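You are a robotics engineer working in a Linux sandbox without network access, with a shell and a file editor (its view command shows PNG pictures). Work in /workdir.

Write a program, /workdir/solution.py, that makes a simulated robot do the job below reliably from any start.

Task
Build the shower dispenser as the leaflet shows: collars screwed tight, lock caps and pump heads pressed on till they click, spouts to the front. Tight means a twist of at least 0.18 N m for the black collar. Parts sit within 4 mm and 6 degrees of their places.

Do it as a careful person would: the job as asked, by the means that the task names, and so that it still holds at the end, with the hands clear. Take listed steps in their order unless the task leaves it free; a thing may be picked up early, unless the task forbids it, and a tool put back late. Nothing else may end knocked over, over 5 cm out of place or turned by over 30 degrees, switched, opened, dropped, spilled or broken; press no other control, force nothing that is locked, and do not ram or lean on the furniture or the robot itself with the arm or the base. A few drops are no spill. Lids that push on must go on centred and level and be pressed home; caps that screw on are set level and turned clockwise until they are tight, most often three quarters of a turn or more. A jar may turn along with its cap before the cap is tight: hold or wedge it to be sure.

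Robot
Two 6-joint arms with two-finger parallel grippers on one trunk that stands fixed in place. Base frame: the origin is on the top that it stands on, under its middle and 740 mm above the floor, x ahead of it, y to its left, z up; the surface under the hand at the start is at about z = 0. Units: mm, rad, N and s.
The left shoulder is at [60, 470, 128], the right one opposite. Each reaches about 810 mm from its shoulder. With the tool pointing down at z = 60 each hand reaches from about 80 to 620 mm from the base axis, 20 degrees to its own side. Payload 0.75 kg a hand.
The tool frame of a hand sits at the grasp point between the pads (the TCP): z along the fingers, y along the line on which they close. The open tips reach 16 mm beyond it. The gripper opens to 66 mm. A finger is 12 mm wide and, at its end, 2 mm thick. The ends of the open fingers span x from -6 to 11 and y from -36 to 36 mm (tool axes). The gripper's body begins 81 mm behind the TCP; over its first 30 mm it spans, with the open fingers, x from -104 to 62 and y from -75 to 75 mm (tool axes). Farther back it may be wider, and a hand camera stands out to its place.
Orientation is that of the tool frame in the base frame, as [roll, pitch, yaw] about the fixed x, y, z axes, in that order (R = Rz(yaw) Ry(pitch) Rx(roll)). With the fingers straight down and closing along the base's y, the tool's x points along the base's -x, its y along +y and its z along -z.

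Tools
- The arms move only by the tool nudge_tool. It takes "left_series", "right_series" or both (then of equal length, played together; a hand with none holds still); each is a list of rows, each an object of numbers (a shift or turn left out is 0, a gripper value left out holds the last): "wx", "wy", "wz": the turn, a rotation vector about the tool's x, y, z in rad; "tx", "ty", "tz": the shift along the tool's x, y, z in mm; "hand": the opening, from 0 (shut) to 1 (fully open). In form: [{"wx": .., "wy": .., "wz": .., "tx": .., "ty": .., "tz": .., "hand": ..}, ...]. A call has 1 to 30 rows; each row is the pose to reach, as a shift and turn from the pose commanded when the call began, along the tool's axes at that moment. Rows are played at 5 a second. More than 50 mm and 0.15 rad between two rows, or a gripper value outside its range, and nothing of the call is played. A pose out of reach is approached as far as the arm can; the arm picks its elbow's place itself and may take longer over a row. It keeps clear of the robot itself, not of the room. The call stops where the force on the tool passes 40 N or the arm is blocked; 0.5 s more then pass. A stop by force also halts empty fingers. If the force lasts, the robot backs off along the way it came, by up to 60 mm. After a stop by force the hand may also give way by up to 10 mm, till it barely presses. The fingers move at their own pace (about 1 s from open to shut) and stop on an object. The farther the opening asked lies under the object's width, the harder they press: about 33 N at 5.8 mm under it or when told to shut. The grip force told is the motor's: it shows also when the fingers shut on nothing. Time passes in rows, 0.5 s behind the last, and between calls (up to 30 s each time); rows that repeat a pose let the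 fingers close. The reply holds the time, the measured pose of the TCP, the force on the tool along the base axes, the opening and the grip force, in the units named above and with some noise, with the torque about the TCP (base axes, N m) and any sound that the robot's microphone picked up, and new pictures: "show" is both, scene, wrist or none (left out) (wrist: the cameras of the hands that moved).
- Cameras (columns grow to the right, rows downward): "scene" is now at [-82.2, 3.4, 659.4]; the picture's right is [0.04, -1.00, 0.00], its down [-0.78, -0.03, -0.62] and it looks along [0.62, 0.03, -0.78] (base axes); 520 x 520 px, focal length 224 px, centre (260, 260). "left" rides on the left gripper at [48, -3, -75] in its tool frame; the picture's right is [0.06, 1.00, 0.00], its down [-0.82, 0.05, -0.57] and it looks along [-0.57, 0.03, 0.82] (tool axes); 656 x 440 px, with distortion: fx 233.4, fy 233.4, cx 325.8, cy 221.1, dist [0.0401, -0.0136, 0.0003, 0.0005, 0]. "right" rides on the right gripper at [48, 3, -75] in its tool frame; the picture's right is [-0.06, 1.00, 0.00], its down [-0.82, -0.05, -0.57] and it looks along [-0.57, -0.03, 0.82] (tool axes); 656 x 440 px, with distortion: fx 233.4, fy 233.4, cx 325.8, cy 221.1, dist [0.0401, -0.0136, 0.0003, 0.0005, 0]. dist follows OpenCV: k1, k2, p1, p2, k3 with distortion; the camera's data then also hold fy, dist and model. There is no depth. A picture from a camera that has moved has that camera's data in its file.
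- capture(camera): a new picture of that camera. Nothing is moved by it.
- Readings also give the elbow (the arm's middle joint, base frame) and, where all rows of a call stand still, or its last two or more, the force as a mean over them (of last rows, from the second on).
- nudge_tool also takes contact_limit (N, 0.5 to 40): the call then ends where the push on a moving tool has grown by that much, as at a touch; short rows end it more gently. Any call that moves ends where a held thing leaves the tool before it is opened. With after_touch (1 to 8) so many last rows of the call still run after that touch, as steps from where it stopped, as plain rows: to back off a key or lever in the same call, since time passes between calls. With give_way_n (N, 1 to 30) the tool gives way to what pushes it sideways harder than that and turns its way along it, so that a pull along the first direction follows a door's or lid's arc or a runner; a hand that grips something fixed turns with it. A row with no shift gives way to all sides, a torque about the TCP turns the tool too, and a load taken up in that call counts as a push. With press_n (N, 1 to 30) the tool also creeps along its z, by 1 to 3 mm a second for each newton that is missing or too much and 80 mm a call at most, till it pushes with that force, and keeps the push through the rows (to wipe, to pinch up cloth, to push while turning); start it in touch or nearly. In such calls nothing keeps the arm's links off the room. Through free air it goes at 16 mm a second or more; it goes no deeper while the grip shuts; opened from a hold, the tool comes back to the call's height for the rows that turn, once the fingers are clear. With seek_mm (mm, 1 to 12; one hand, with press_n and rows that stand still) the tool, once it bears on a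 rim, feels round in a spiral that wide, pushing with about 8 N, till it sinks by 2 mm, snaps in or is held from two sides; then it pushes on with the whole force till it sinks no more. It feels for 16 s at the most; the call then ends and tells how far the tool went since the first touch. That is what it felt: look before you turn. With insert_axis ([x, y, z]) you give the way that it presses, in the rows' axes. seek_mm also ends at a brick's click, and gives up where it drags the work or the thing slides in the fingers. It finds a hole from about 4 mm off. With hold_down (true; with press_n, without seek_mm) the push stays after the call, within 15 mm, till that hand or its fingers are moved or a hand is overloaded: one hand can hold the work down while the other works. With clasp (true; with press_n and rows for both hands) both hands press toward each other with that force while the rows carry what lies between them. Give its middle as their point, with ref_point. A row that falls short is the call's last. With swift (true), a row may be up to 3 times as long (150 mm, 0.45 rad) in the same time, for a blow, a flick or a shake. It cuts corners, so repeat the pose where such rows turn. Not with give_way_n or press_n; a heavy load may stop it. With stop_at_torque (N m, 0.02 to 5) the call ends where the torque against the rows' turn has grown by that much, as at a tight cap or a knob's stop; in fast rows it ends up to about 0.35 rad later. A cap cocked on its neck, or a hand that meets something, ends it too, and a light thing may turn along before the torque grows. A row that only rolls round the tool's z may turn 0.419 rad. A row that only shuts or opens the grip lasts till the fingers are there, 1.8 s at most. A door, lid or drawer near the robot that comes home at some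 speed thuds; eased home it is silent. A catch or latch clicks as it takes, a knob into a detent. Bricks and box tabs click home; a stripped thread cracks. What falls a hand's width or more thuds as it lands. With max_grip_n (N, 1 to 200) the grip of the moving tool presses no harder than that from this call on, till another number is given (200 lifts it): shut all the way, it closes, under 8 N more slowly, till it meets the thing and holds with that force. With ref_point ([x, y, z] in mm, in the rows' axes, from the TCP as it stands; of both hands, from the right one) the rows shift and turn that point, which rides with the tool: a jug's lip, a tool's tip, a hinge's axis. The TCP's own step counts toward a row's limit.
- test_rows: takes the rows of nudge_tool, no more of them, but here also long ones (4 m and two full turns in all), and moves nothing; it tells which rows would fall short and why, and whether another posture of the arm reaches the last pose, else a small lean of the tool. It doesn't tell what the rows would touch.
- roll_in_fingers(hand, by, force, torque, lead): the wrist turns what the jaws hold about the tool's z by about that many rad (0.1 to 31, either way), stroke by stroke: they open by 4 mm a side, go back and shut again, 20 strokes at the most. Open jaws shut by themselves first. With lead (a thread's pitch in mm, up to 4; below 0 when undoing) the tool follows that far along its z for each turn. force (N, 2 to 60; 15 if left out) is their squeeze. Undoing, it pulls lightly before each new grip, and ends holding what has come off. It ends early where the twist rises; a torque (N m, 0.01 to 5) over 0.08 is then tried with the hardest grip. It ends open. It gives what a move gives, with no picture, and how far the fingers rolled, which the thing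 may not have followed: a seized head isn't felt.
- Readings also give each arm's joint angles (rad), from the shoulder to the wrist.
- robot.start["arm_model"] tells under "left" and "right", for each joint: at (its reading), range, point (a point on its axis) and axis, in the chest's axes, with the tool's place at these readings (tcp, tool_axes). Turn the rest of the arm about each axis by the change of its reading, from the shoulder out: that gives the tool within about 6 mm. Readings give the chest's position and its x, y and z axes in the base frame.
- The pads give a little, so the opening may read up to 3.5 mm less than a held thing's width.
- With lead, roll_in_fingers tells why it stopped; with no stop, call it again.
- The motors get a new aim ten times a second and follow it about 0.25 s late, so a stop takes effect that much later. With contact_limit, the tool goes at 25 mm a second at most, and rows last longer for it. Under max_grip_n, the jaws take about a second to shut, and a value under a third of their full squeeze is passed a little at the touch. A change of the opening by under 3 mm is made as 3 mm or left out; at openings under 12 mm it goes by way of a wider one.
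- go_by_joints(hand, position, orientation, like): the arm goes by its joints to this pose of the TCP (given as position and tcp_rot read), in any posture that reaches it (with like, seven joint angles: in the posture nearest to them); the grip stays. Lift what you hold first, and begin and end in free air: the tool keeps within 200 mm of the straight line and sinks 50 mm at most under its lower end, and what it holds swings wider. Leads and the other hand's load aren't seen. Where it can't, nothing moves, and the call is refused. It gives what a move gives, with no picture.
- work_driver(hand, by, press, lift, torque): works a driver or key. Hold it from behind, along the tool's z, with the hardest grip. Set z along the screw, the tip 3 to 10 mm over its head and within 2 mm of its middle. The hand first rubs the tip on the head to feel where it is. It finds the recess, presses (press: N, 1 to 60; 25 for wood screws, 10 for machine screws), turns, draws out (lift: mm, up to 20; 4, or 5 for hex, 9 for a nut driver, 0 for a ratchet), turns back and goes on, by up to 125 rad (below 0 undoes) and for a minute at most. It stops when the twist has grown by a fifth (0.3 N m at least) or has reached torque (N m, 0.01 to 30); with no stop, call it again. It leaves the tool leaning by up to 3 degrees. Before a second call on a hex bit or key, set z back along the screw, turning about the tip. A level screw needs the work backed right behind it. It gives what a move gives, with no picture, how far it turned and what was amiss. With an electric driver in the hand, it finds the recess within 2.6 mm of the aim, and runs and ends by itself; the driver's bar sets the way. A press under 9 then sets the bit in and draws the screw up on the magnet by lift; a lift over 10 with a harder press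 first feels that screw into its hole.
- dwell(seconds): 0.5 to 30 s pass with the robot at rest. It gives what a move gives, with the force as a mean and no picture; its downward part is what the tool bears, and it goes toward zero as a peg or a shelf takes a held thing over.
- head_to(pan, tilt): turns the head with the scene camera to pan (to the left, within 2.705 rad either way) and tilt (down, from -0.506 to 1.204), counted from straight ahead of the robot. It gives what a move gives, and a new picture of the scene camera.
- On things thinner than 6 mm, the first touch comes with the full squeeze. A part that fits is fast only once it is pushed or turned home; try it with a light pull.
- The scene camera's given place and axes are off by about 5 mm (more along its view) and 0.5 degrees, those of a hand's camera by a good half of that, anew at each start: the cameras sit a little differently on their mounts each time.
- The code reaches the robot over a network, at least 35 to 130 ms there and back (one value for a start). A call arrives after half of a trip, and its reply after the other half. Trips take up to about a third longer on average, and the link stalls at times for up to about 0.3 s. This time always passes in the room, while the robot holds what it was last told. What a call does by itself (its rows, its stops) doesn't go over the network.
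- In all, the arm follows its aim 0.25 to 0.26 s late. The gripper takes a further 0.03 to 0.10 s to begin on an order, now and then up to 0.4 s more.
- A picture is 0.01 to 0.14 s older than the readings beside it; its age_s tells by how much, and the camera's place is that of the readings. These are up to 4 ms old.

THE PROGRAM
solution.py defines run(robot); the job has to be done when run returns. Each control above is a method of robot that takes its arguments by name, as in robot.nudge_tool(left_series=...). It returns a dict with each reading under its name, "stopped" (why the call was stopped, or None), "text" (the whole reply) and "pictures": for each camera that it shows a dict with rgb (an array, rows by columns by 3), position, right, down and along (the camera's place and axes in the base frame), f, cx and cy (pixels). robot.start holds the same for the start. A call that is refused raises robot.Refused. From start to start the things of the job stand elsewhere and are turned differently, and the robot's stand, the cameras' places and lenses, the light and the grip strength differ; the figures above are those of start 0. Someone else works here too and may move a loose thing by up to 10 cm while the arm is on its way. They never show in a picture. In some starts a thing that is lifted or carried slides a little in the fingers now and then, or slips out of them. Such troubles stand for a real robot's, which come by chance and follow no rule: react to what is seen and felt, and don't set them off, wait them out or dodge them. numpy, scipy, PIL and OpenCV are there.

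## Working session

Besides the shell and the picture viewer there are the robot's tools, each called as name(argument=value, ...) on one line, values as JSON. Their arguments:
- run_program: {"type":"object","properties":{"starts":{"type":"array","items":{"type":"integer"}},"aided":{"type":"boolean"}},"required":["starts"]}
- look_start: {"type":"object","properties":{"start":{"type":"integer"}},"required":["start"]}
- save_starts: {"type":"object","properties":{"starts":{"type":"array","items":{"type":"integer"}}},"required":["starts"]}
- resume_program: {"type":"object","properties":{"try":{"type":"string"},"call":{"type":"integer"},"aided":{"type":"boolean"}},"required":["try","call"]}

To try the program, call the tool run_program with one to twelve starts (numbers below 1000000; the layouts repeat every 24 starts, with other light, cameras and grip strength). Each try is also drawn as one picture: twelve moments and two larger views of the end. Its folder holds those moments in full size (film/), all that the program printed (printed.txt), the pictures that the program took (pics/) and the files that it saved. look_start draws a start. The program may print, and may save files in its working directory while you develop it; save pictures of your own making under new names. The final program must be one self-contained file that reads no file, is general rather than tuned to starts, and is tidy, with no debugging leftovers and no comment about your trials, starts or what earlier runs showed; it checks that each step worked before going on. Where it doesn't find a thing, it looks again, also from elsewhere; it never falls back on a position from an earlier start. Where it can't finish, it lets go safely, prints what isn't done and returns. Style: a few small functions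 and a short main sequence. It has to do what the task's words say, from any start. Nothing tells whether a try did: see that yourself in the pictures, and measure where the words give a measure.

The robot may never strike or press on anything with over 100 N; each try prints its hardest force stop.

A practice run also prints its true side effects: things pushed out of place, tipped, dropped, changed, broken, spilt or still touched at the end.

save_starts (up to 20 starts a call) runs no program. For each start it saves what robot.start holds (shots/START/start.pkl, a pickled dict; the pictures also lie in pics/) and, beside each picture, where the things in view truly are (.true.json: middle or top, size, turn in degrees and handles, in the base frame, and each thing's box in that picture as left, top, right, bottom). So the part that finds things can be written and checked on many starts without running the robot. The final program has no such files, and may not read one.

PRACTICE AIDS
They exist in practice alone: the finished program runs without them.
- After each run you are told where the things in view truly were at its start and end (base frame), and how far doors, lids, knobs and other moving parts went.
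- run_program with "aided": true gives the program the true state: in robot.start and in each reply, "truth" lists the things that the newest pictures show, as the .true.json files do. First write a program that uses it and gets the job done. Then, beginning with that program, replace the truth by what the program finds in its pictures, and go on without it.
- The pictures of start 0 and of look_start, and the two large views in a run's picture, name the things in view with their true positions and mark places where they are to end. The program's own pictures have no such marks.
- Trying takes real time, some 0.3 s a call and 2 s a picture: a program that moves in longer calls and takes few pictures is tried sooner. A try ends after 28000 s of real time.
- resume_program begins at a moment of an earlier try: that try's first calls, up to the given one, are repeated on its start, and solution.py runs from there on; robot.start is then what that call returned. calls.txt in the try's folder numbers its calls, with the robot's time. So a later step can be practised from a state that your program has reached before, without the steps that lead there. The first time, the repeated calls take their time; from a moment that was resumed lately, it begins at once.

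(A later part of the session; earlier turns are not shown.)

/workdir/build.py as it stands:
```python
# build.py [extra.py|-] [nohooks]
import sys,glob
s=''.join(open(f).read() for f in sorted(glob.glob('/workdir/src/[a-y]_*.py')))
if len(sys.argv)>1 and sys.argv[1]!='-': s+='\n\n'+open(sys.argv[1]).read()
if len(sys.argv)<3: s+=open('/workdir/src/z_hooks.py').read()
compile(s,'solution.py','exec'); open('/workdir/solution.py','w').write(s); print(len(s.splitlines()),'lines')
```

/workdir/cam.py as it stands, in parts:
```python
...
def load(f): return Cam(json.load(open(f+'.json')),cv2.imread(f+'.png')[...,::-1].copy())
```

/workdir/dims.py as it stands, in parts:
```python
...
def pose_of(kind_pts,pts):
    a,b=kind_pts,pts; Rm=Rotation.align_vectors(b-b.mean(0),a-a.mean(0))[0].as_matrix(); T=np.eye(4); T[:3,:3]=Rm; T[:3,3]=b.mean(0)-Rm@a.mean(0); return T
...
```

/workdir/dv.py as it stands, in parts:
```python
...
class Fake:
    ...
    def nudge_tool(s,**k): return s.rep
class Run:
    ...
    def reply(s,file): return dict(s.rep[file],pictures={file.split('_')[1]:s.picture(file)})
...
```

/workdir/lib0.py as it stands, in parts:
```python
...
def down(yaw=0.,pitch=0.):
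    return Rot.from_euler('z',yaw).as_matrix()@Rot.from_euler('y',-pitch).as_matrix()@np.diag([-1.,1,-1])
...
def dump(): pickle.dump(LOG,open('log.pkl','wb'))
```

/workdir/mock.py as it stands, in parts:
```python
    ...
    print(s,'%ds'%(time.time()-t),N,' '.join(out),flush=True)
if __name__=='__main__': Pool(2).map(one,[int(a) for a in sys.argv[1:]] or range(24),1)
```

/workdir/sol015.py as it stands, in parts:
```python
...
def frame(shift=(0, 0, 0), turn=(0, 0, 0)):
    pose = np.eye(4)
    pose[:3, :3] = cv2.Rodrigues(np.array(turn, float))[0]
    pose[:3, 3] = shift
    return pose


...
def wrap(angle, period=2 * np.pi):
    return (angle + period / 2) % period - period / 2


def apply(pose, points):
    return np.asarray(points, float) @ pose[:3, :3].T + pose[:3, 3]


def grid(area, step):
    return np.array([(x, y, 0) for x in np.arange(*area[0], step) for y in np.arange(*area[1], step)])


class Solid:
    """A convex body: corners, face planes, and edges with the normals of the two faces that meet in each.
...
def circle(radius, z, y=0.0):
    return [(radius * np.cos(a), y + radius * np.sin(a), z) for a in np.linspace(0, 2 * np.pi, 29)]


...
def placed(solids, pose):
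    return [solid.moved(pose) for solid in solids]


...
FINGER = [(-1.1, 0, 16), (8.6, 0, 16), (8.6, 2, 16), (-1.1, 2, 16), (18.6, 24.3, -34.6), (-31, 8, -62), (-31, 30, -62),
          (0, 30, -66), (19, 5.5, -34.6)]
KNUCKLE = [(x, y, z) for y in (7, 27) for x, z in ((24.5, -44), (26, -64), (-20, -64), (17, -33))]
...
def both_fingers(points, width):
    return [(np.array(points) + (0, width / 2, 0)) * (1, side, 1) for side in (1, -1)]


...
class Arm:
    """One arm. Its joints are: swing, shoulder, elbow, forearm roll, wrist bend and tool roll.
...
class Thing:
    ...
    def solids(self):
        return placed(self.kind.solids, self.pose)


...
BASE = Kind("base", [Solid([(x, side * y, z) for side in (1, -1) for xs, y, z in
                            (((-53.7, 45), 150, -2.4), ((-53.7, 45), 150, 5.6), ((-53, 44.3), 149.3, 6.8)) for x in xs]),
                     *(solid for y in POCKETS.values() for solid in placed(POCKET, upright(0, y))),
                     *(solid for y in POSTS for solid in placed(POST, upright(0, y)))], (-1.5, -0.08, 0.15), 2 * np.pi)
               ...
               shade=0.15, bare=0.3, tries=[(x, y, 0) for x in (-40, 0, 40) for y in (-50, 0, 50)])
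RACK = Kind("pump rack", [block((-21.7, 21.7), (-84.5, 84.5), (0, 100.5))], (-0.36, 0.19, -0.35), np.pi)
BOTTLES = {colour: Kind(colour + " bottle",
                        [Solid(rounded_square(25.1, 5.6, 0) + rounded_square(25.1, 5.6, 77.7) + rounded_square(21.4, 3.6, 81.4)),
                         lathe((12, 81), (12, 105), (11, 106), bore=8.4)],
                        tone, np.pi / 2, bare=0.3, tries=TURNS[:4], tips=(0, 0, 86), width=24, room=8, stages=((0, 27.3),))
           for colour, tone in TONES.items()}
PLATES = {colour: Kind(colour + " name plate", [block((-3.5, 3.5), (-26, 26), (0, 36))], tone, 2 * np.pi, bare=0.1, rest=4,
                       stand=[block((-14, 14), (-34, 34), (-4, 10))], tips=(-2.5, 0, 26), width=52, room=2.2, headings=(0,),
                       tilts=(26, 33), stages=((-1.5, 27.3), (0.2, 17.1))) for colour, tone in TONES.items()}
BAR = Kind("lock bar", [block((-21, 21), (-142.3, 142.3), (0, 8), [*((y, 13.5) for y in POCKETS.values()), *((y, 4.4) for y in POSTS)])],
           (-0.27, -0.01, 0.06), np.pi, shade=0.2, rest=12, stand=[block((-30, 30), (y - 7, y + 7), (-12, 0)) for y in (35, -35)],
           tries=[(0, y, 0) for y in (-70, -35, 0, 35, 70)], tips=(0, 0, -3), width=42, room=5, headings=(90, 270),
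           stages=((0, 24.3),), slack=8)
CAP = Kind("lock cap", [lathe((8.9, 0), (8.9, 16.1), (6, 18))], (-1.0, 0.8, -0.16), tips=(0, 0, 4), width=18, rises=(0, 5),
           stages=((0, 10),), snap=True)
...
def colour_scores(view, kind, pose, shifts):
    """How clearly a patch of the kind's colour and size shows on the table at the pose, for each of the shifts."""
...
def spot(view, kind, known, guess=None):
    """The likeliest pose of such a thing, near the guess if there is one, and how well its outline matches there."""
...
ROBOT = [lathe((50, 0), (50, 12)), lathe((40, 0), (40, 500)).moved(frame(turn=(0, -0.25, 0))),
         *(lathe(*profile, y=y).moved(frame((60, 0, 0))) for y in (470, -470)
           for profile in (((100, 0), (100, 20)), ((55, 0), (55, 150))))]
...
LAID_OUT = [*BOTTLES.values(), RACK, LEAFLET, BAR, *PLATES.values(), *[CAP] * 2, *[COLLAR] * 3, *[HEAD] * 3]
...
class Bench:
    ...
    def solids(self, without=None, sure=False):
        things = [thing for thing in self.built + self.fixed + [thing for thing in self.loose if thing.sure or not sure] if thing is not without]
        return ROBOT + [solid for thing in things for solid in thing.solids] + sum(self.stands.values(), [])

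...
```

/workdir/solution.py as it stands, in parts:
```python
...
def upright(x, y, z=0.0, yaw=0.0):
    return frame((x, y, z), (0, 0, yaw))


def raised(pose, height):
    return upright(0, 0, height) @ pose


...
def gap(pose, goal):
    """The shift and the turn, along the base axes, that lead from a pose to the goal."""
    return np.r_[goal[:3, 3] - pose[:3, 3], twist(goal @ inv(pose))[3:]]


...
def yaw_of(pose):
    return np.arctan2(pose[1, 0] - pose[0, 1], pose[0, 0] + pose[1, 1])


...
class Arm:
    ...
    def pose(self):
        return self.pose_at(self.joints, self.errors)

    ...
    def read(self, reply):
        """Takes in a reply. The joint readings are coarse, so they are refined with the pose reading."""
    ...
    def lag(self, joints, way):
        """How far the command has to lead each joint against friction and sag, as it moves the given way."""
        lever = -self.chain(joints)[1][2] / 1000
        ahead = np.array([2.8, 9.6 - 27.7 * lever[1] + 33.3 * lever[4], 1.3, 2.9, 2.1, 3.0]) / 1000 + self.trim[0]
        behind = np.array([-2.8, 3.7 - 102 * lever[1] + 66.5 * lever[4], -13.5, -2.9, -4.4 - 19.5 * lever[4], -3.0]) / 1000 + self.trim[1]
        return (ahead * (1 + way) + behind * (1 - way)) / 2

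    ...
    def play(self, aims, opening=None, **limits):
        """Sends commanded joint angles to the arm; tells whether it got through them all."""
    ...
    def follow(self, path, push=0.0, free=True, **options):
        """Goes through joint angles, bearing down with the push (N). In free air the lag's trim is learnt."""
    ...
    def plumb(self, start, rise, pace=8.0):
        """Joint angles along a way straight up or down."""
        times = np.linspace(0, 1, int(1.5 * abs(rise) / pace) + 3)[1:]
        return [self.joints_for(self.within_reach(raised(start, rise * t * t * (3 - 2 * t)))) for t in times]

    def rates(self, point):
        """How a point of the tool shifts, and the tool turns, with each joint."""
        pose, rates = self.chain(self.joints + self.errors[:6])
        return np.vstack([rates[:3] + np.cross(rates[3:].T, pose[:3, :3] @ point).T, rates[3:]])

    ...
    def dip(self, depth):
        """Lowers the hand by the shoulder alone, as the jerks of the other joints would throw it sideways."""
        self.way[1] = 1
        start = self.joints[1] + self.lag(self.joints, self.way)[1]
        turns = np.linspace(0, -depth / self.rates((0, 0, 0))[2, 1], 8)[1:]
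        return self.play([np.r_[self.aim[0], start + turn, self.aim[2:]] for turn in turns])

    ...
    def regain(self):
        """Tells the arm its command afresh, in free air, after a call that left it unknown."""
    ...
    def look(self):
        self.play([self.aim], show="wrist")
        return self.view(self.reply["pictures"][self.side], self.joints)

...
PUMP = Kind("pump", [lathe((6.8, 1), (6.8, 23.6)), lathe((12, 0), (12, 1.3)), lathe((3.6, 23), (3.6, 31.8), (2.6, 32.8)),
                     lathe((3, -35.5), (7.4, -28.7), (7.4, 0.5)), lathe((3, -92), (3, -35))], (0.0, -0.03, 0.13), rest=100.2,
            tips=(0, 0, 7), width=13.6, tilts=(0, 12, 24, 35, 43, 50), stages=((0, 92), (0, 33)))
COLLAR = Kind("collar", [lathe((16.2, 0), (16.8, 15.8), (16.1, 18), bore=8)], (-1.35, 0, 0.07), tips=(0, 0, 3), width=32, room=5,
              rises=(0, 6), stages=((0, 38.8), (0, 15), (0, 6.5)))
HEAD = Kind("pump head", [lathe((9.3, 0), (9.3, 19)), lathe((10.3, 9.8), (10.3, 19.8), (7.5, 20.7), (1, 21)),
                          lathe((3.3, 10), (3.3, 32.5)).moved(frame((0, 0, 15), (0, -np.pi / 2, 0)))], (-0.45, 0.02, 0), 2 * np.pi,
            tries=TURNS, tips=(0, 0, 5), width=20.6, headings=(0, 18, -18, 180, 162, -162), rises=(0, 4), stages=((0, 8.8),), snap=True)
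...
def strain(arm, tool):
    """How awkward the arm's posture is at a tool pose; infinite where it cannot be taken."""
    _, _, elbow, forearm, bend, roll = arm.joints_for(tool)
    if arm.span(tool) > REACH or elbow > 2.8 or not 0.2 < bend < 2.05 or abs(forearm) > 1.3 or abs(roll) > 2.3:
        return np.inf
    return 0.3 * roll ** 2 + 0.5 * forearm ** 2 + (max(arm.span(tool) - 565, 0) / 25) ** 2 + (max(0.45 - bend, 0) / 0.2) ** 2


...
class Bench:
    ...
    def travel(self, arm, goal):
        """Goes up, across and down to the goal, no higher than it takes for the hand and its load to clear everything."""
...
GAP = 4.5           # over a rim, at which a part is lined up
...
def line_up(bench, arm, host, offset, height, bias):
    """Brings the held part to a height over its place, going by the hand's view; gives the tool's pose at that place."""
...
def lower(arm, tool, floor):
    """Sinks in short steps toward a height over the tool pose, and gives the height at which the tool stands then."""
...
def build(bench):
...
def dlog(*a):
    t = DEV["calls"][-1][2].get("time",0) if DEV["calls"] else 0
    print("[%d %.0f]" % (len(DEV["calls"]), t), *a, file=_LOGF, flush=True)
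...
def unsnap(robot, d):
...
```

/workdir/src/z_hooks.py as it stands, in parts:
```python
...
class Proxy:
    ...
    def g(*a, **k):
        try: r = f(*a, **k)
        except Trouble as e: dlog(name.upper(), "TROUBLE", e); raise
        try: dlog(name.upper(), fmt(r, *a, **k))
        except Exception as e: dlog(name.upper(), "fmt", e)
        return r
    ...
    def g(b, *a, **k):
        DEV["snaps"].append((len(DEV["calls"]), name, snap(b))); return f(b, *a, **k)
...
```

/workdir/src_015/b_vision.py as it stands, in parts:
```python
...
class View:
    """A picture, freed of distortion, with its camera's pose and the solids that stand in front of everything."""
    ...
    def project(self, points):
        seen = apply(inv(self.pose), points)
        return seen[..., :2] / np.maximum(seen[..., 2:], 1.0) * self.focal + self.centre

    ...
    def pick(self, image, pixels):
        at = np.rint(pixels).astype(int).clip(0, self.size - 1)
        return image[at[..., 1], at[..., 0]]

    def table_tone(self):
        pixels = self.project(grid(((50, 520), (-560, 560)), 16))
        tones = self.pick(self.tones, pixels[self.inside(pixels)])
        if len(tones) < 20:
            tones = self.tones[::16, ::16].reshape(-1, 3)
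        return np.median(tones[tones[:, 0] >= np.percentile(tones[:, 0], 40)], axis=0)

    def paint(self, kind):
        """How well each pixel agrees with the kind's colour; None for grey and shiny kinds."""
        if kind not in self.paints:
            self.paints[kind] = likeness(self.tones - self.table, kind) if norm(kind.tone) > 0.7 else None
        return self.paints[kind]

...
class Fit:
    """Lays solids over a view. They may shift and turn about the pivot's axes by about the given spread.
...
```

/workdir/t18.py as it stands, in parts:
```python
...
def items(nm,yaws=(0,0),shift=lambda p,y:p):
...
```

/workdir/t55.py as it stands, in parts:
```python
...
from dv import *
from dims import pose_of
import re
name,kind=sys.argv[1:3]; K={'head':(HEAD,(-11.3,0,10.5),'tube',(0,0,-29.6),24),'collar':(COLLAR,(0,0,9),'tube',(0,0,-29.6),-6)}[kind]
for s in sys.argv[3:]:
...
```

View /workdir/v/a.png

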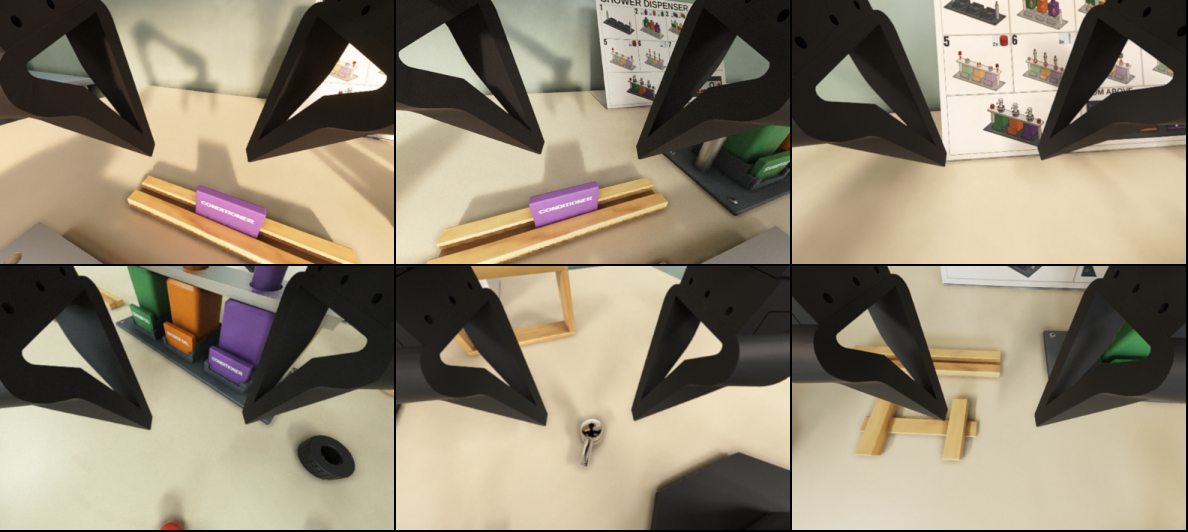

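```bash
cd /workdir && cat > x_feel.py <<'E'
import base64 as _b64, pickle as _pk
STATE = _pk.loads(_b64.b64decode(@STATE@))
def swirl(arm, depth, radius, circles=9, grow=False):
    arm.way = np.array([0, 1, 0, 0, 0, 0.0])
    start = arm.joints + arm.lag(arm.joints, arm.way); rates = arm.rates(arm.held[:3, 3]); aims = []
    for t in np.linspace(0, 1, 8 * circles + 1)[1:]:
        step = np.zeros(6); step[1] = -depth * t / rates[2, 1]; a = 2 * np.pi * circles * t
        r = radius * (min(1, 1.2 * t) if grow else min(1, 12 * t)) * min(1, 16 * (1 - t))
        step[3:] = np.linalg.solve(rates[np.ix_([0, 1, 5], [3, 4, 5])], (r * np.cos(a), r * np.sin(a), 0)); aims.append(start + step)
    out = []
    for k in range(0, len(aims), 24):
        arm.play(aims[k:k + 24]); out.append((arm.pose[2, 3], arm.reply[arm.side + "_force"][2]))
    return out
def seek(arm, depth, mm, n):
    arm.dip(depth - 3); down = (arm.pose[:3, :3].T @ (0, 0, -1)).tolist()
    arm.read(arm.robot.nudge_tool(**{arm.side + "_series": [{"tz": 0.0}] * 3}, press_n=n, seek_mm=mm, insert_axis=down)); arm.aim, arm.lost = arm.joints, True
    dlog("SEEK", [l for l in arm.reply["text"].splitlines() if not l.startswith(("left_", "right_", "chest", "head", "time", "picture", "truth", "stops so")) and "joints allow" not in l])
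    return [(arm.pose[2, 3], arm.reply[arm.side + "_force"][2])]
def plain(arm, depth):
    arm.dip(depth); return [(arm.pose[2, 3], arm.reply[arm.side + "_force"][2])]
def run(robot):
    bench = unsnap(robot, STATE); arm = [a for a in bench.arms if a.load][0]; kind = arm.load.kind
    pumps = [t for t in bench.built if t.kind is PUMP]; host = [p for p in pumps if not any(t.kind is kind for t in p.stack)][0]
    offset = upright(0, 0, 24, yaw_of(bench.built[0].pose) - yaw_of(host.pose)) if kind is HEAD else upright(0, 0, -6, yaw_of(STATE_GOAL(arm, host)) - yaw_of(host.pose))
    rim = kind.stages[0][1]; bench.travel(arm, raised(host.pose @ offset, rim + 10) @ inv(arm.held))
    if kind is COLLAR: tool = line_up(bench, arm, host, offset, rim + GAP, np.zeros(3)); lower(arm, tool, 20); rim = 15
    for name, f in TESTS:
        for dx, dy in OFFS:
            tool = line_up(bench, arm, host, offset, rim + GAP - 1, np.array([dx, dy, 0.0])); arm.sounds = ""
            z0 = arm.pose[2, 3] - tool[2, 3]; out = f(arm, z0 - rim + 4.5); v = arm.look(); T = arm.reply["truth"]; g = (host.pose @ offset)[:2, 3]
            T = [t["centre"] for n in (kind.name, "tube") for t in T if n in t["name"] and norm(np.array(t["centre"][:2]) - g) < 25]
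            dlog("TRIAL", name, (dx, dy), " ".join("%.1f/%d" % (z - tool[2, 3], F) for z, F in out), "off", gap(tool, arm.pose)[:2].round(1), T, arm.sounds)
            if "snap" in arm.sounds: return
            arm.follow(arm.plumb(arm.pose, rim + GAP + 1 - arm.pose[2, 3] + tool[2, 3]), free=False); arm.regain()
def STATE_GOAL(arm, host):
    P = [(strain(arm, upright(*host.pose[:3, 3], a) @ upright(0, 0, 0, 0) @ inv(arm.held)), a) for a in np.arange(0, 6.28, np.pi / 12)]
    return upright(0, 0, 0, min(P)[1])
OFFS = [(0, 0), (2, 0), (0, 2), (-2, 0), (0, -2)]
TESTS = @TESTS@
E
cat > mkx.py <<'E'
# mkx.py PKL CALL TEMPLATE [TESTS]: builds solution.py for a resume at that call
import sys,pickle,base64,os
D=pickle.load(open(sys.argv[1],'rb')); S=[s for s in D['snaps'] if s[0]==int(sys.argv[2])][-1]; print(S[:2])
t=open(sys.argv[3]).read().replace('@STATE@',repr(base64.b64encode(pickle.dumps(S[2])).decode())).replace('@TESTS@',sys.argv[4] if len(sys.argv)>4 else '')
open('extra.py','w').write(t); os.system('python3 build.py extra.py')
E
tail -qn1 rep/*/dev.txt | cut -c1-60
```

```text
[1005 1622]    fit 587 seat<line_up 1005_right [-0.16 -0.   
[951 1681]    fit 425 survey<g 951_scene [ 4.23  0.17  4.4  
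```

```bash
cd /workdir && export OMP_NUM_THREADS=1 OPENBLAS_NUM_THREADS=1; cat > mkloc.py <<'E'
# collects hover views with true poses -> loc.pkl
from dv import *
def true_things(T):
    out=[]
    for t in T:
        n=t['name'].split(); x,y,z=t['centre']; a=np.radians(t['yaw'])
        if n[-1]=='bottle': out.append((BOTTLES[n[0]].name,upright(x,y,z-53,a)))
        elif n[-1]=='plate': out.append((PLATES[n[0]].name,upright(x,y,z-18,a+np.pi/2)))
        elif n[-1]=='bar': out.append((BAR.name,upright(x,y,z-4,a+np.pi/2)))
        elif n[-1]=='collar': out.append((COLLAR.name,upright(x,y,z-9)))
        elif n[-1]=='cap': out.append((CAP.name,upright(x,y,z-9)))
        elif n[-1]=='head': out.append((HEAD.name,upright(x,y,z-11,a+np.pi/2)@frame((11.3,0,0))))
        elif 'tube' in n: out.append((PUMP.name,upright(x,y,z+29.4)))
    return out
if __name__=='__main__':
  cases=[]
  for d in sorted(glob.glob('runs/01[4-9]_start*')):
    name=d.split('/')[1]; R=Run(name); D=R.D; L=open(d+'/dev.txt').read().splitlines(); A={x:Arm(Fake(D['start']),x) for x in('left','right')}
    if not D['fits'] or 'truth' not in D['start']: continue
    sv=[l for l in L if ' SURVEY ' in l]
    if not sv: continue
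    lf=[x.split() for x in sv[0].split(';') if 'leaflet' in x]; P=max([t['centre'] for t in D['start']['truth'] if 'tube' in t['name']],key=lambda p:p[1]); b=[float(x) for x in sv[0].split(';')[0].split()[-2:]]
    fixed=[('base',upright(P[0]-99.5,P[1]+244)),('pump rack',upright(P[0],P[1]-56))]+[('leaflet',upright(float(x[-2]),float(x[-1]))) for x in lf]
    off=np.array(b)-fixed[0][1][:2,3]
    for l in L:
        if ' LOCATE ' not in l: continue
        n=int(l.split()[0][1:]); r=D['calls'][n-1][2]; side=list(r['pictures'])[0]; a=A[side]; f=r['pictures'][side]['file']
        kind=l.split('LOCATE ')[1].split(' (')[0].replace('TROUBLE the ','').split(' is not')[0]
        a.errors=[m for m in D['moves'] if m['side']==side][-1]['errors']; g=[g for g in D['fits'] if side in g['file'] and not g['who'].startswith(('calib','insp'))][-1]
        a.read(R.rep[g['file']]); mount=inv(a.pose)@g['pose']; a.read(r); T=true_things(r['truth'])
        if kind==CAP.name and 'TROUBLE' not in l: T.append((CAP.name,upright(*[float(x) for x in l.split('(')[1].split()[:2]])))
        cases.append(dict(run=name,file=f,path=R.P[f][0],pic=R.P[f][1],tool=a.pose,mount=mount,width=a.width,kind=kind,things=fixed+T,ok='TROUBLE' not in l))
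  pickle.dump(cases,open('loc.pkl','wb')); print(len(cases))
E
python3 mkloc.py; cat rep13.log; python3 - <<'E'
import pickle
D=pickle.load(open('/workdir/rep/015_start13/dev.pkl','rb')); print([(s[0],s[1][0]) for s in D['snaps']])
E
```

```text
328
GIVEUP the purple name plate is not where it was seen
015_start13 988 988
[(31, 'i'), (42, 'p'), (59, 'i'), (69, 'p'), (91, 'i'), (101, 'p'), (123, 'i'), (137, 'p'), (200, 'i'), (212, 'p'), (242, 'i'), (259, 'p'), (270, 'i'), (282, 'p'), (303, 'i'), (312, 'p'), (327, 'i'), (339, 'p'), (356, 'i'), (365, 'p'), (397, 'i'), (406, 'p'), (442, 'i'), (452, 'p'), (481, 'i'), (492, 'p'), (527, 's'), (616, 'i'), (631, 'p'), (661, 's'), (745, 'i'), (757, 'p'), (795, 's'), (877, 'i'), (885, 'p'), (910, 'i'), (927, 'p'), (949, 'i'), (962, 'p')]
```

```bash
cd /workdir && export OMP_NUM_THREADS=1 OPENBLAS_NUM_THREADS=1; python3 - <<'E'
f='src/b_vision.py'; s=open(f).read()
a=s.index('    def table_tone'); b=s.index('    def paint')
s=s[:a]+'''    def table_tone(self):
        """The tone of the brighter part of the picture's share that looks down."""
        pixels = grid(((8, self.size[0]), (8, self.size[1])), 12)[:, :2]
        rays = np.c_[(pixels - self.centre) / self.focal, np.ones(len(pixels))] @ self.pose[:3, :3].T
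        tones = self.pick(self.tones, pixels[rays[:, 2] <= np.median(rays[:, 2])])
        return np.median(tones[tones[:, 0] >= np.percentile(tones[:, 0], 40)], axis=0)

'''+s[b:]
open(f,'w').write(s)
E
cat > t60.py <<'E'
# locate test: t60.py OUT [kind words]
from dv import *
import dv
from multiprocessing import Pool
C=pickle.load(open('loc.pkl','rb')); K={k.name:k for k in [BASE,PUMP,*LAID_OUT]}
def view_of(c):
    fingers=[Solid(p) for piece in (FINGER,KNUCKLE) for p in both_fingers(piece,c['width'])]
    return View(dict(c['pic'],rgb=cv2.imread(c['path'])[...,::-1]),c['tool']@c['mount'],placed(fingers,c['tool']))
def shine(v,kind,pose):
    t=v.pick(v.tones,v.project(apply(pose,[p for r in(2,5,8) for p in circle(r,20)])))[:,0]; return np.percentile(t,90)-np.percentile(t,10)
def one(job):
    i,neg=job; c=C[i]; kind=K[neg or c['kind']]; v=view_of(c); tcp=c['tool'][:2,3]; rg=np.random.default_rng(i)
    same=[p for n,p in c['things'] if n==kind.name and abs(p[2,3]-kind.rest)<5 and norm(p[:2,3]-tcp)<100]
    T=None if neg or not same else min(same,key=lambda p:norm(p[:2,3]-tcp))
    known=ROBOT+[s for n,p in c['things'] if p is not T for s in placed(K[n].solids,p)]
    yaw=(yaw_of(T) if T is not None else 0)+(rg.uniform(-.35,.35) if len(kind.tries) in(1,5) else rg.uniform(-3,3))*bool(kind.period)
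    guess=upright(*(tcp if T is None else T[:2,3]+rg.normal(0,6,2)*(.4 if kind is PUMP else 1)),kind.rest,yaw); t=time.time()
    m,p=spot(v,kind,known,guess); r=dict(i=i,neg=T is None,kind=kind.name,m=m,p=p,T=T,t=time.time()-t)
    if p is not None:
        f=Fit(v,placed(kind.solids,p),p,(.3,.3,.3,1e-4,1e-4,1e-4),known+placed(kind.stand,p),v.paint(kind))
        r.update(fill=f.fill,spill=f.spill,col=colour_scores(v,kind,p,np.zeros((1,3)))[0],shine=shine(v,kind,p))
        if T is not None: r.update(e=norm(gap(p,T)[:2]),a=57.3*wrap(yaw_of(p)-yaw_of(T),kind.period or 1e-6))
    return r
if __name__=='__main__':
    cv2.setNumThreads(1); W=sys.argv[2:]
    jobs=[(i,None) for i,c in enumerate(C) if not W or c['kind'].split()[-1] in W]
    negs=[i for i,c in enumerate(C) if c['kind'].endswith(('plate','bar','pump'))][::5]
    jobs+=[(i,k) for j,i in enumerate(negs) for k in(HEAD.name,[CAP.name,COLLAR.name,PLATES['orange'].name][j%3]) if k!=C[i]['kind'] and (not W or k.split()[-1] in W)]
    pickle.dump(Pool(2).map(one,jobs,1),open(sys.argv[1],'wb'))
E
cat > t61.py <<'E'
import pickle,sys,numpy as np,collections
R=pickle.load(open(sys.argv[1],'rb')); G=collections.defaultdict(list)
for r in R: G[r['kind'].split()[-1]].append(r)
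q=lambda L,k:'%s %s'%(k,np.round(np.percentile([r.get(k,0) for r in L],[0,10,50,100]),2)) if L else ''
for k,L in G.items():
    good=[r for r in L if not r['neg'] and r.get('e',99)<5 and abs(r['a'])<8]; bad=[r for r in L if not r['neg'] and not any(r is g for g in good)]; neg=[r for r in L if r['neg']]
    print(k,len(good),'t%.0f'%np.mean([r['t'] for r in L]),*[q(good,x) for x in('m','fill','col')+('shine',)*(k=='head')])
    f=lambda r:'%d:m%d f%d c%d s%d%s'%(r['i'],100*r['m'],100*r.get('fill',0),100*r.get('col',0),100*r.get('shine',0),' e%d a%d'%(r['e'],r['a']) if 'e' in r else '')
    if bad: print('   BAD',' | '.join(map(f,bad[:10])))
    if neg: print('   NEG',len(neg),' | '.join(map(f,sorted(neg,key=lambda r:-r['m'])[:5])))
E
python3 mkx.py rep/015_start13/dev.pkl 927 x_feel.py '[("plain",plain),("sw1.5",lambda a,d:swirl(a,d,1.8)),("sw3",lambda a,d:swirl(a,d,3.3)),("grow4",lambda a,d:swirl(a,d,4.5,grow=True)),("seek",lambda a,d:seek(a,d,4,4))]'; (nohup python3 t60.py l1.pkl > l1.log 2>&1 &)
```

```text
1373 lines
(927, 'put')
```

resume_program(try="015_start13", call=927, aided=true)

```text
start 13: the program ran to its end; ended at 2175 s after 255 calls; force stops 0; side effects: hk disp head is still touched; picture: runs/016_start13/film.png
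truly, at the start (base frame, mm): green dispenser bottle middle [446.0, 400.0, 53.0], turned -45.0 degrees; green name plate middle [319.0, 188.0, 22.0], turned -90.0 degrees; dip tube pump middle [434.0, -294.0, 71.0], turned -90.0 degrees; orange dispenser bottle middle [67.0, 157.0, 53.0], turned 95.0 degrees; orange name plate middle [319.0, 312.0, 22.0], turned -90.0 degrees; dip tube pump middle [434.0, -350.0, 71.0], turned -90.0 degrees; purple dispenser bottle middle [419.0, 134.0, 53.0], turned 68.0 degrees; purple name plate middle [319.0, 250.0, 22.0], turned -90.0 degrees; dip tube pump middle [434.0, -406.0, 71.0], turned -90.0 degrees; lock bar middle [239.0, 240.0, 16.0], turned -90.0 degrees; black collar middle [345.0, -301.0, 9.0], turned -84.0 degrees; pump head middle [159.0, -278.0, 11.0], turned -114.0 degrees; black collar middle [338.0, -379.0, 9.0], turned 108.0 degrees; pump head middle [253.0, -289.0, 11.0], turned -111.0 degrees; black collar middle [345.0, -479.0, 9.0], turned -171.0 degrees; pump head middle [218.0, -389.0, 11.0], turned -123.0 degrees
truly, at the end (base frame, mm): green dispenser bottle middle [334.0, 30.0, 59.0], turned -90.0 degrees; green name plate middle [300.0, 30.0, 24.0], turned -90.0 degrees; dip tube pump middle [333.0, 30.0, 82.0], turned -70.0 degrees; orange dispenser bottle middle [335.0, -50.0, 59.0], turned 90.0 degrees; orange name plate middle [300.0, -50.0, 24.0], turned -91.0 degrees; dip tube pump middle [335.0, -50.0, 82.0], turned -41.0 degrees; purple dispenser bottle middle [334.0, -130.0, 59.0], turned 0.0 degrees; purple name plate middle [198.0, 8.0, 18.0], turned -87.0 degrees; dip tube pump middle [333.0, -130.0, 82.0], turned -48.0 degrees; lock bar middle [333.0, -50.0, 91.0], turned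 -90.0 degrees; black collar middle [334.0, 30.0, 109.0], turned -61.0 degrees; pump head middle [159.0, -278.0, 11.0], turned -114.0 degrees; black collar middle [335.0, -50.0, 109.0], turned 129.0 degrees; pump head middle [322.0, 30.0, 146.0], turned -91.0 degrees; black collar middle [334.0, -130.0, 109.0], turned -119.0 degrees; pump head middle [324.0, -50.0, 146.0], turned -88.0 degrees
```

```bash
cd /workdir; ./lg 016_start13 "TRIAL|SEEK|STOP" 0 9999 40 220 | cut -d' ' -f4-; cat l1.log; ls l1.pkl; cat rep1.log
```

```text
plain (0, 0) 6.7/1 off [-0.8 -0.3] [[322.0, -51.0, 152.0], [334.0, -50.0, 83.0]] 
plain (2, 0) 9.7/2 off [ 0.2 -0.5] [[326.0, -51.0, 155.0], [333.0, -51.0, 82.0]] 
plain (0, 2) 9.3/8 off [-0.3  0.1] [[323.0, -48.0, 155.0], [334.0, -51.0, 82.0]] 
plain (-2, 0) 6.8/2 off [0.7 0.4] [[322.0, -50.0, 152.0], [334.0, -50.0, 82.0]] 
plain (0, -2) 9.1/4 off [-0.2 -0.4] [[323.0, -52.0, 155.0], [334.0, -50.0, 82.0]] 
sw1.5 (0, 0) 9.6/2 9.4/1 9.2/7 off [0.3 1.2] [[324.0, -48.0, 155.0], [334.0, -49.0, 82.0]] 
sw1.5 (2, 0) 9.7/-1 9.3/1 8.9/8 off [0.5 0.4] [[326.0, -49.0, 155.0], [334.0, -50.0, 82.0]] 
sw1.5 (0, 2) 9.5/1 9.3/1 8.9/7 off [2.2 1.1] [[326.0, -47.0, 155.0], [334.0, -49.0, 82.0]] 
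sw1.5 (-2, 0) 8.7/0 7.4/-1 6.1/1 off [0.9 0.3] [[323.0, -49.0, 152.0], [334.0, -49.0, 82.0]] 
sw1.5 (0, -2) 9.7/0 9.5/3 9.8/6 off [0.8 0.6] [[325.0, -51.0, 155.0], [334.0, -49.0, 83.0]] 
sw3 (0, 0) 10.1/2 9.8/6 9.4/8 off [ 3.5 -1. ] [[328.0, -51.0, 156.0], [334.0, -49.0, 82.0]] 
sw3 (2, 0) 9.1/2 8.6/3 8.1/4 off [ 0.5 -0.2] [[324.0, -50.0, 156.0], [333.0, -50.0, 82.0]] 
sw3 (0, 2) 8.4/-1 7.7/3 5.3/3 off [ 1.9 -0.8] [[322.0, -49.0, 153.0], [333.0, -50.0, 82.0]] 
sw3 (-2, 0) 8.6/1 7.5/2 7.3/2 off [ 1.5 -0.5] [[320.0, -51.0, 155.0], [333.0, -51.0, 82.0]] 
sw3 (0, -2) 7.9/2 7.3/0 7.3/5 off [ 2.3 -0.8] [[323.0, -53.0, 156.0], [333.0, -51.0, 83.0]] 
grow4 (0, 0) 8.1/1 6.7/1 5.4/3 off [ 1.4 -0.7] [[322.0, -52.0, 154.0], [334.0, -51.0, 83.0]] 
grow4 (2, 0) 9.1/2 7.7/1 5.9/2 off [ 0.6 -0.3] [[324.0, -51.0, 154.0], [335.0, -51.0, 83.0]] 
grow4 (0, 2) 8.0/0 7.0/4 5.1/5 off [ 2.3 -0.5] [[323.0, -49.0, 153.0], [334.0, -49.0, 83.0]] 
grow4 (-2, 0) 7.7/0 7.1/3 4.8/2 off [ 2.4 -1.1] [[322.0, -51.0, 153.0], [333.0, -51.0, 82.0]] 
grow4 (0, -2) 7.7/0 6.0/1 4.8/3 off [ 1.2 -0.5] [[322.0, -53.0, 153.0], [333.0, -52.0, 83.0]] 
['the right tool went since the first touch: [1.6, -4.7, -5.8]']
seek (0, 0) 1.2/5 off [ 2.4 -2.5] [[323.0, -53.0, 151.0], [334.0, -52.0, 83.0]] 
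nudge_tool stopped in row 3 (right hand): it sank and bears again, or is held from two sides; the commanded pose is now the measured one
['the right tool went since the first touch: [-0.2, 0.0, -6.3]', 'heard: snap', 'stopped in row 3 (right hand): it sank and bears again, or is held from two sides; the commanded pose is now the measured o
seek (2, 0) -1.9/3 off [0.6 0.5] [[324.0, -50.0, 146.0], [335.0, -50.0, 82.0]] snap
l1.pkl
GIVEUP no hand can get at the pump head
GIVEUP no hand can get at the pump head
GIVEUP no hand can get at the pump head
015_start1 1666 1666
```

```bash
cd /workdir && cat > st.py <<'E'
import sys,glob,re,collections
S=collections.defaultdict(list)
for d in sorted(glob.glob('runs/%s_start*'%sys.argv[1])):
    n=0; lefts=[]
    for l in open(d+'/dev.txt'):
        if ' LINE_UP ' in l and 'TROUBLE' not in l: m=re.search(r'LINE_UP (.*) z ([\d.]+)',l); key=m[1].split()[-1],m[2]; n+=1
        if ' LOWER ' in l: lefts.append(l.split()[3])
        if ' PASS_RIM ' in l:
            if n: S[key].append('%d%s'%(n,'' if 'True' in l else 'X')+('(%s:%s)'%(d.split('start')[1],','.join(lefts[:3])) if n>1 and len(sys.argv)>2 else ''))
            n=0; lefts=[]
for k,v in S.items(): print(*k,'n',len(v),'retries:',' '.join(x for x in v if x!='1'))
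E
python3 st.py 015 v | cut -c1-420; python3 t61.py l1.pkl
```

```text
bottle 31.8 n 29 retries: 2(14:18.0,-1.3)
plate 31.8 n 25 retries: 
plate 21.6 n 25 retries: 2(1:16.1,-0.0) 3(1:15.9,25.9,-0.2) 3(13:15.4,17.5,1.5) 2(2:15.9,1.3) 2(5:15.3,1.6)
bar 28.8 n 12 retries: 2(19:25.4,0.7)
cap 14.5 n 16 retries: 
pump 96.5 n 24 retries: 
pump 37.5 n 24 retries: 
collar 43.3 n 18 retries: 2(3:28.6,19.8)
collar 19.5 n 18 retries: 2(1:14.7,8.9) 2(1:15.1,8.6) 2(1:15.5,12.1) 5(1:15.3,15.4,15.1) 2(13:14.7,12.0) 3(19:15.5,14.7,13.9) 2(5:14.6,11.1)
collar 11.0 n 18 retries: 4(1:4.2,3.9,11.3) 8X(1:4.9,16.8,15.9) 8X(1:4.3,16.5,17.2) 2(1:4.6,0.3) 8X(19:3.6,10.4,4.7) 8(19:4.4,5.7,12.5) 8X(3:5.1,5.4,5.2) 7(3:5.0,6.1,6.8)
collar 8.5 n 4 retries: 
head 13.3 n 8 retries: 8X(1:9.6,-3.6,-2.3)
plate 8.5 n 8 retries: 
bottle 8.5 n 1 retries: 
bottle 21 t2 m [0.71 0.76 0.82 0.87] fill [0.51 0.53 0.61 0.86] col [0.64 0.66 0.78 0.86]
   BAD 0:m76 f64 c61 s20 e7 a0 | 1:m82 f60 c58 s7 e7 a0 | 2:m83 f48 c80 s38 e8 a0 | 3:m76 f45 c69 s44 e7 a0 | 25:m81 f55 c77 s13 e8 a0 | 26:m90 f65 c71 s31 e12 a0 | 27:m89 f68 c73 s24 e12 a0 | 28:m88 f68 c74 s24 e12 a0 | 29:m86 f68 c74 s22 e12 a0 | 30:m73 f52 c83 s23 e9 a0
plate 9 t1 m [0.87 0.88 0.88 0.89] fill [0.9  0.91 0.93 0.95] col [0.57 0.64 0.66 0.79]
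   BAD 4:m56 f49 c38 s23 e7 a0 | 5:m55 f46 c36 s23 e8 a0 | 6:m52 f46 c15 s24 e7 a0 | 7:m54 f57 c12 s24 e8 a2 | 8:m55 f47 c17 s24 e7 a0 | 9:m56 f57 c13 s25 e8 a2 | 10:m56 f53 c19 s25 e8 a-2 | 11:m58 f46 c15 s25 e7 a0 | 12:m56 f59 c20 s45 e7 a0 | 32:m88 f89 c65 s43 e7 a0
   NEG 9 101:m81 f25 c9 s26 | 184:m68 f25 c17 s44 | 262:m39 f19 c15 s3 | 65:m25 f5 c12 s7 | 183:m22 f15 c21 s40
bar 5 t5 m [0.92 0.93 0.97 0.97] fill [1. 1. 1. 1.] col [0.   0.   0.   0.03]
   BAD 13:m93 f100 c13 s58 e9 a0 | 34:m96 f100 c17 s46 e5 a0 | 61:m92 f100 c14 s39 e5 a0 | 79:m90 f100 c0 s39 e11 a0 | 101:m96 f100 c14 s35 e10 a0 | 102:m96 f100 c12 s36 e10 a0 | 121:m93 f100 c17 s63 e8 a0 | 162:m96 f100 c0 s47 e13 a0 | 185:m97 f100 c0 s102 e13 a0 | 186:m96 f100 c0 s105 e13 a0
cap 27 t0 m [0.66 0.7  0.73 0.79] fill [0.71 0.83 0.86 0.9 ] col [0.52 0.62 0.8  0.91]
   NEG 10 206:m0 f0 c0 s0 | 4:m0 f0 c0 s0 | 33:m0 f0 c0 s0 | 76:m0 f0 c0 s0 | 108:m0 f0 c0 s0
pump 13 t1 m [0.65 0.67 0.71 0.8 ] fill [1. 1. 1. 1.] col [0.   0.01 0.03 0.1 ]
   BAD 16:m73 f100 c3 s33 e64 a0 | 17:m71 f100 c2 s54 e10 a0 | 18:m72 f100 c0 s55 e11 a0 | 105:m70 f100 c0 s51 e13 a0 | 106:m72 f100 c2 s58 e13 a0 | 107:m82 f100 c1 s45 e13 a0 | 108:m73 f100 c0 s48 e13 a0 | 109:m76 f100 c1 s44 e13 a0 | 124:m71 f100 c3 s36 e65 a0 | 125:m68 f100 c2 s67 e11 a0
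collar 17 t1 m [0.7  0.7  0.74 0.8 ] fill [0.69 0.71 0.82 0.9 ] col [0.62 0.64 0.7  0.9 ]
   BAD 19:m74 f69 c64 s123 e8 a0 | 20:m74 f93 c62 s110 e9 a0 | 21:m74 f89 c75 s102 e10 a0 | 86:m69 f87 c75 s120 e6 a0 | 127:m75 f70 c64 s119 e8 a0 | 128:m72 f92 c62 s111 e10 a0 | 129:m69 f92 c67 s104 e11 a0 | 130:m73 f89 c76 s110 e12 a0 | 131:m76 f86 c82 s85 e13 a0 | 168:m73 f91 c85 s95 e9 a0
   NEG 10 84:m69 f83 c69 s96 | 285:m54 f4 c1 s31 | 203:m26 f0 c0 s37 | 255:m26 f0 c0 s72 | 9:m25 f0 c0 s20
head 7 t3 m [0.49 0.5  0.59 0.73] fill [1. 1. 1. 1.] col [0.04 0.06 0.1  0.3 ] shine [0.87 1.37 1.93 2.14]
   BAD 22:m35 f100 c41 s12 e16 a-16 | 23:m57 f100 c14 s80 e8 a0 | 24:m70 f100 c17 s172 e8 a1 | 47:m53 f100 c7 s234 e2 a138 | 48:m68 f100 c7 s230 e3 a8 | 51:m57 f100 c10 s196 e2 a10 | 132:m57 f100 c2 s228 e9 a-2 | 171:m56 f100 c10 s135 e10 a0 | 172:m61 f100 c18 s246 e9 a0 | 173:m50 f100 c22 s248 e9 a-1
   NEG 27 33:m46 f100 c0 s50 | 285:m42 f100 c4 s46 | 309:m37 f100 c3 s41 | 280:m37 f100 c0 s44 | 167:m37 f100 c9 s72
```

```bash
cd /workdir && export OMP_NUM_THREADS=1 OPENBLAS_NUM_THREADS=1; python3 - <<'E'
s=open('mkloc.py').read()
s=s.replace("    off=np.array(b)-fixed[0][1][:2,3]\n","    from dims import pose_of\n    g=[g for g in D['fits'] if g['who'].startswith('calibrate')][0]; W=pose_of(BASE.solids[0].points,g['solids'][0][0].astype(float))@inv(fixed[0][1]); fixed[:2]=[(n,W@p) for n,p in fixed[:2]]\n")
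s=s.replace("T=true_things(r['truth'])","T=[(n,W@p) for n,p in true_things(r['truth'])]")
open('mkloc.py','w').write(s)
E
python3 mkloc.py; time python3 t60.py l1.pkl; python3 t61.py l1.pkl
```

```text
328
bottle 88 t1 m [0.64 0.76 0.82 0.89] fill [0.42 0.48 0.55 0.87] col [0.33 0.65 0.77 0.86]
   BAD 25:m81 f55 c77 s13 e5 a0 | 26:m91 f65 c71 s32 e8 a0 | 27:m89 f68 c73 s24 e8 a0 | 28:m88 f68 c74 s24 e8 a0 | 29:m86 f68 c74 s22 e8 a0 | 30:m73 f52 c83 s23 e6 a0 | 91:m86 f59 c73 s15 e5 a0 | 141:m87 f65 c70 s36 e6 a0 | 142:m88 f67 c74 s21 e6 a0 | 143:m90 f68 c73 s20 e6 a0
plate 64 t1 m [0.5  0.56 0.88 0.89] fill [0.43 0.51 0.86 0.96] col [0.13 0.16 0.63 0.86]
   BAD 297:m78 f65 c67 s56 e5 a0
   NEG 9 101:m81 f25 c9 s26 | 184:m65 f19 c13 s37 | 262:m56 f19 c15 s3 | 218:m27 f28 c12 s75 | 183:m22 f15 c21 s40
bar 21 t4 m [0.83 0.91 0.96 0.97] fill [1. 1. 1. 1.] col [0.   0.   0.01 0.25]
cap 27 t0 m [0.66 0.7  0.73 0.79] fill [0.71 0.83 0.86 0.9 ] col [0.52 0.62 0.8  0.91]
   NEG 10 206:m0 f0 c0 s0 | 4:m0 f0 c0 s0 | 33:m0 f0 c0 s0 | 76:m0 f0 c0 s0 | 108:m0 f0 c0 s0
pump 36 t0 m [0.46 0.6  0.71 0.81] fill [1. 1. 1. 1.] col [-0.    0.    0.02  0.06]
   BAD 85:m71 f100 c9 s38 e5 a0 | 227:m50 f100 c0 s46 e5 a0 | 228:m67 f100 c0 s52 e6 a0 | 229:m70 f100 c2 s47 e7 a0 | 304:m74 f100 c1 s31 e5 a0 | 305:m70 f100 c8 s35 e6 a0
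collar 41 t0 m [0.58 0.7  0.73 0.79] fill [0.7  0.72 0.86 0.94] col [0.54 0.63 0.74 0.9 ]
   BAD 131:m76 f86 c82 s85 e5 a0 | 233:m72 f84 c83 s116 e7 a0
   NEG 10 84:m53 f80 c69 s95 | 285:m42 f0 c1 s31 | 319:m34 f15 c0 s43 | 58:m33 f0 c0 s42 | 203:m29 f0 c0 s59
head 17 t2 m [0.45 0.48 0.57 0.67] fill [1. 1. 1. 1.] col [0.02 0.04 0.12 0.29] shine [0.79 1.15 2.07 2.52]
   BAD 22:m35 f100 c40 s12 e23 a-16 | 24:m68 f100 c18 s172 e5 a0 | 47:m55 f100 c7 s234 e2 a137 | 48:m68 f100 c7 s227 e1 a9 | 51:m57 f100 c10 s181 e1 a10 | 235:m48 f100 c25 s228 e3 a-141 | 236:m50 f100 c18 s205 e3 a10 | 238:m46 f100 c15 s220 e6 a0 | 239:m59 f100 c35 s204 e5 a9 | 310:m40 f100 c4 s199 e3 a-173
   NEG 27 285:m50 f100 c5 s44 | 223:m44 f100 c20 s18 | 297:m44 f100 c4 s37 | 58:m42 f100 c5 s28 | 280:m38 f100 c0 s45
real	4m9.633s
user	7m55.513s
sys	0m12.402s
```

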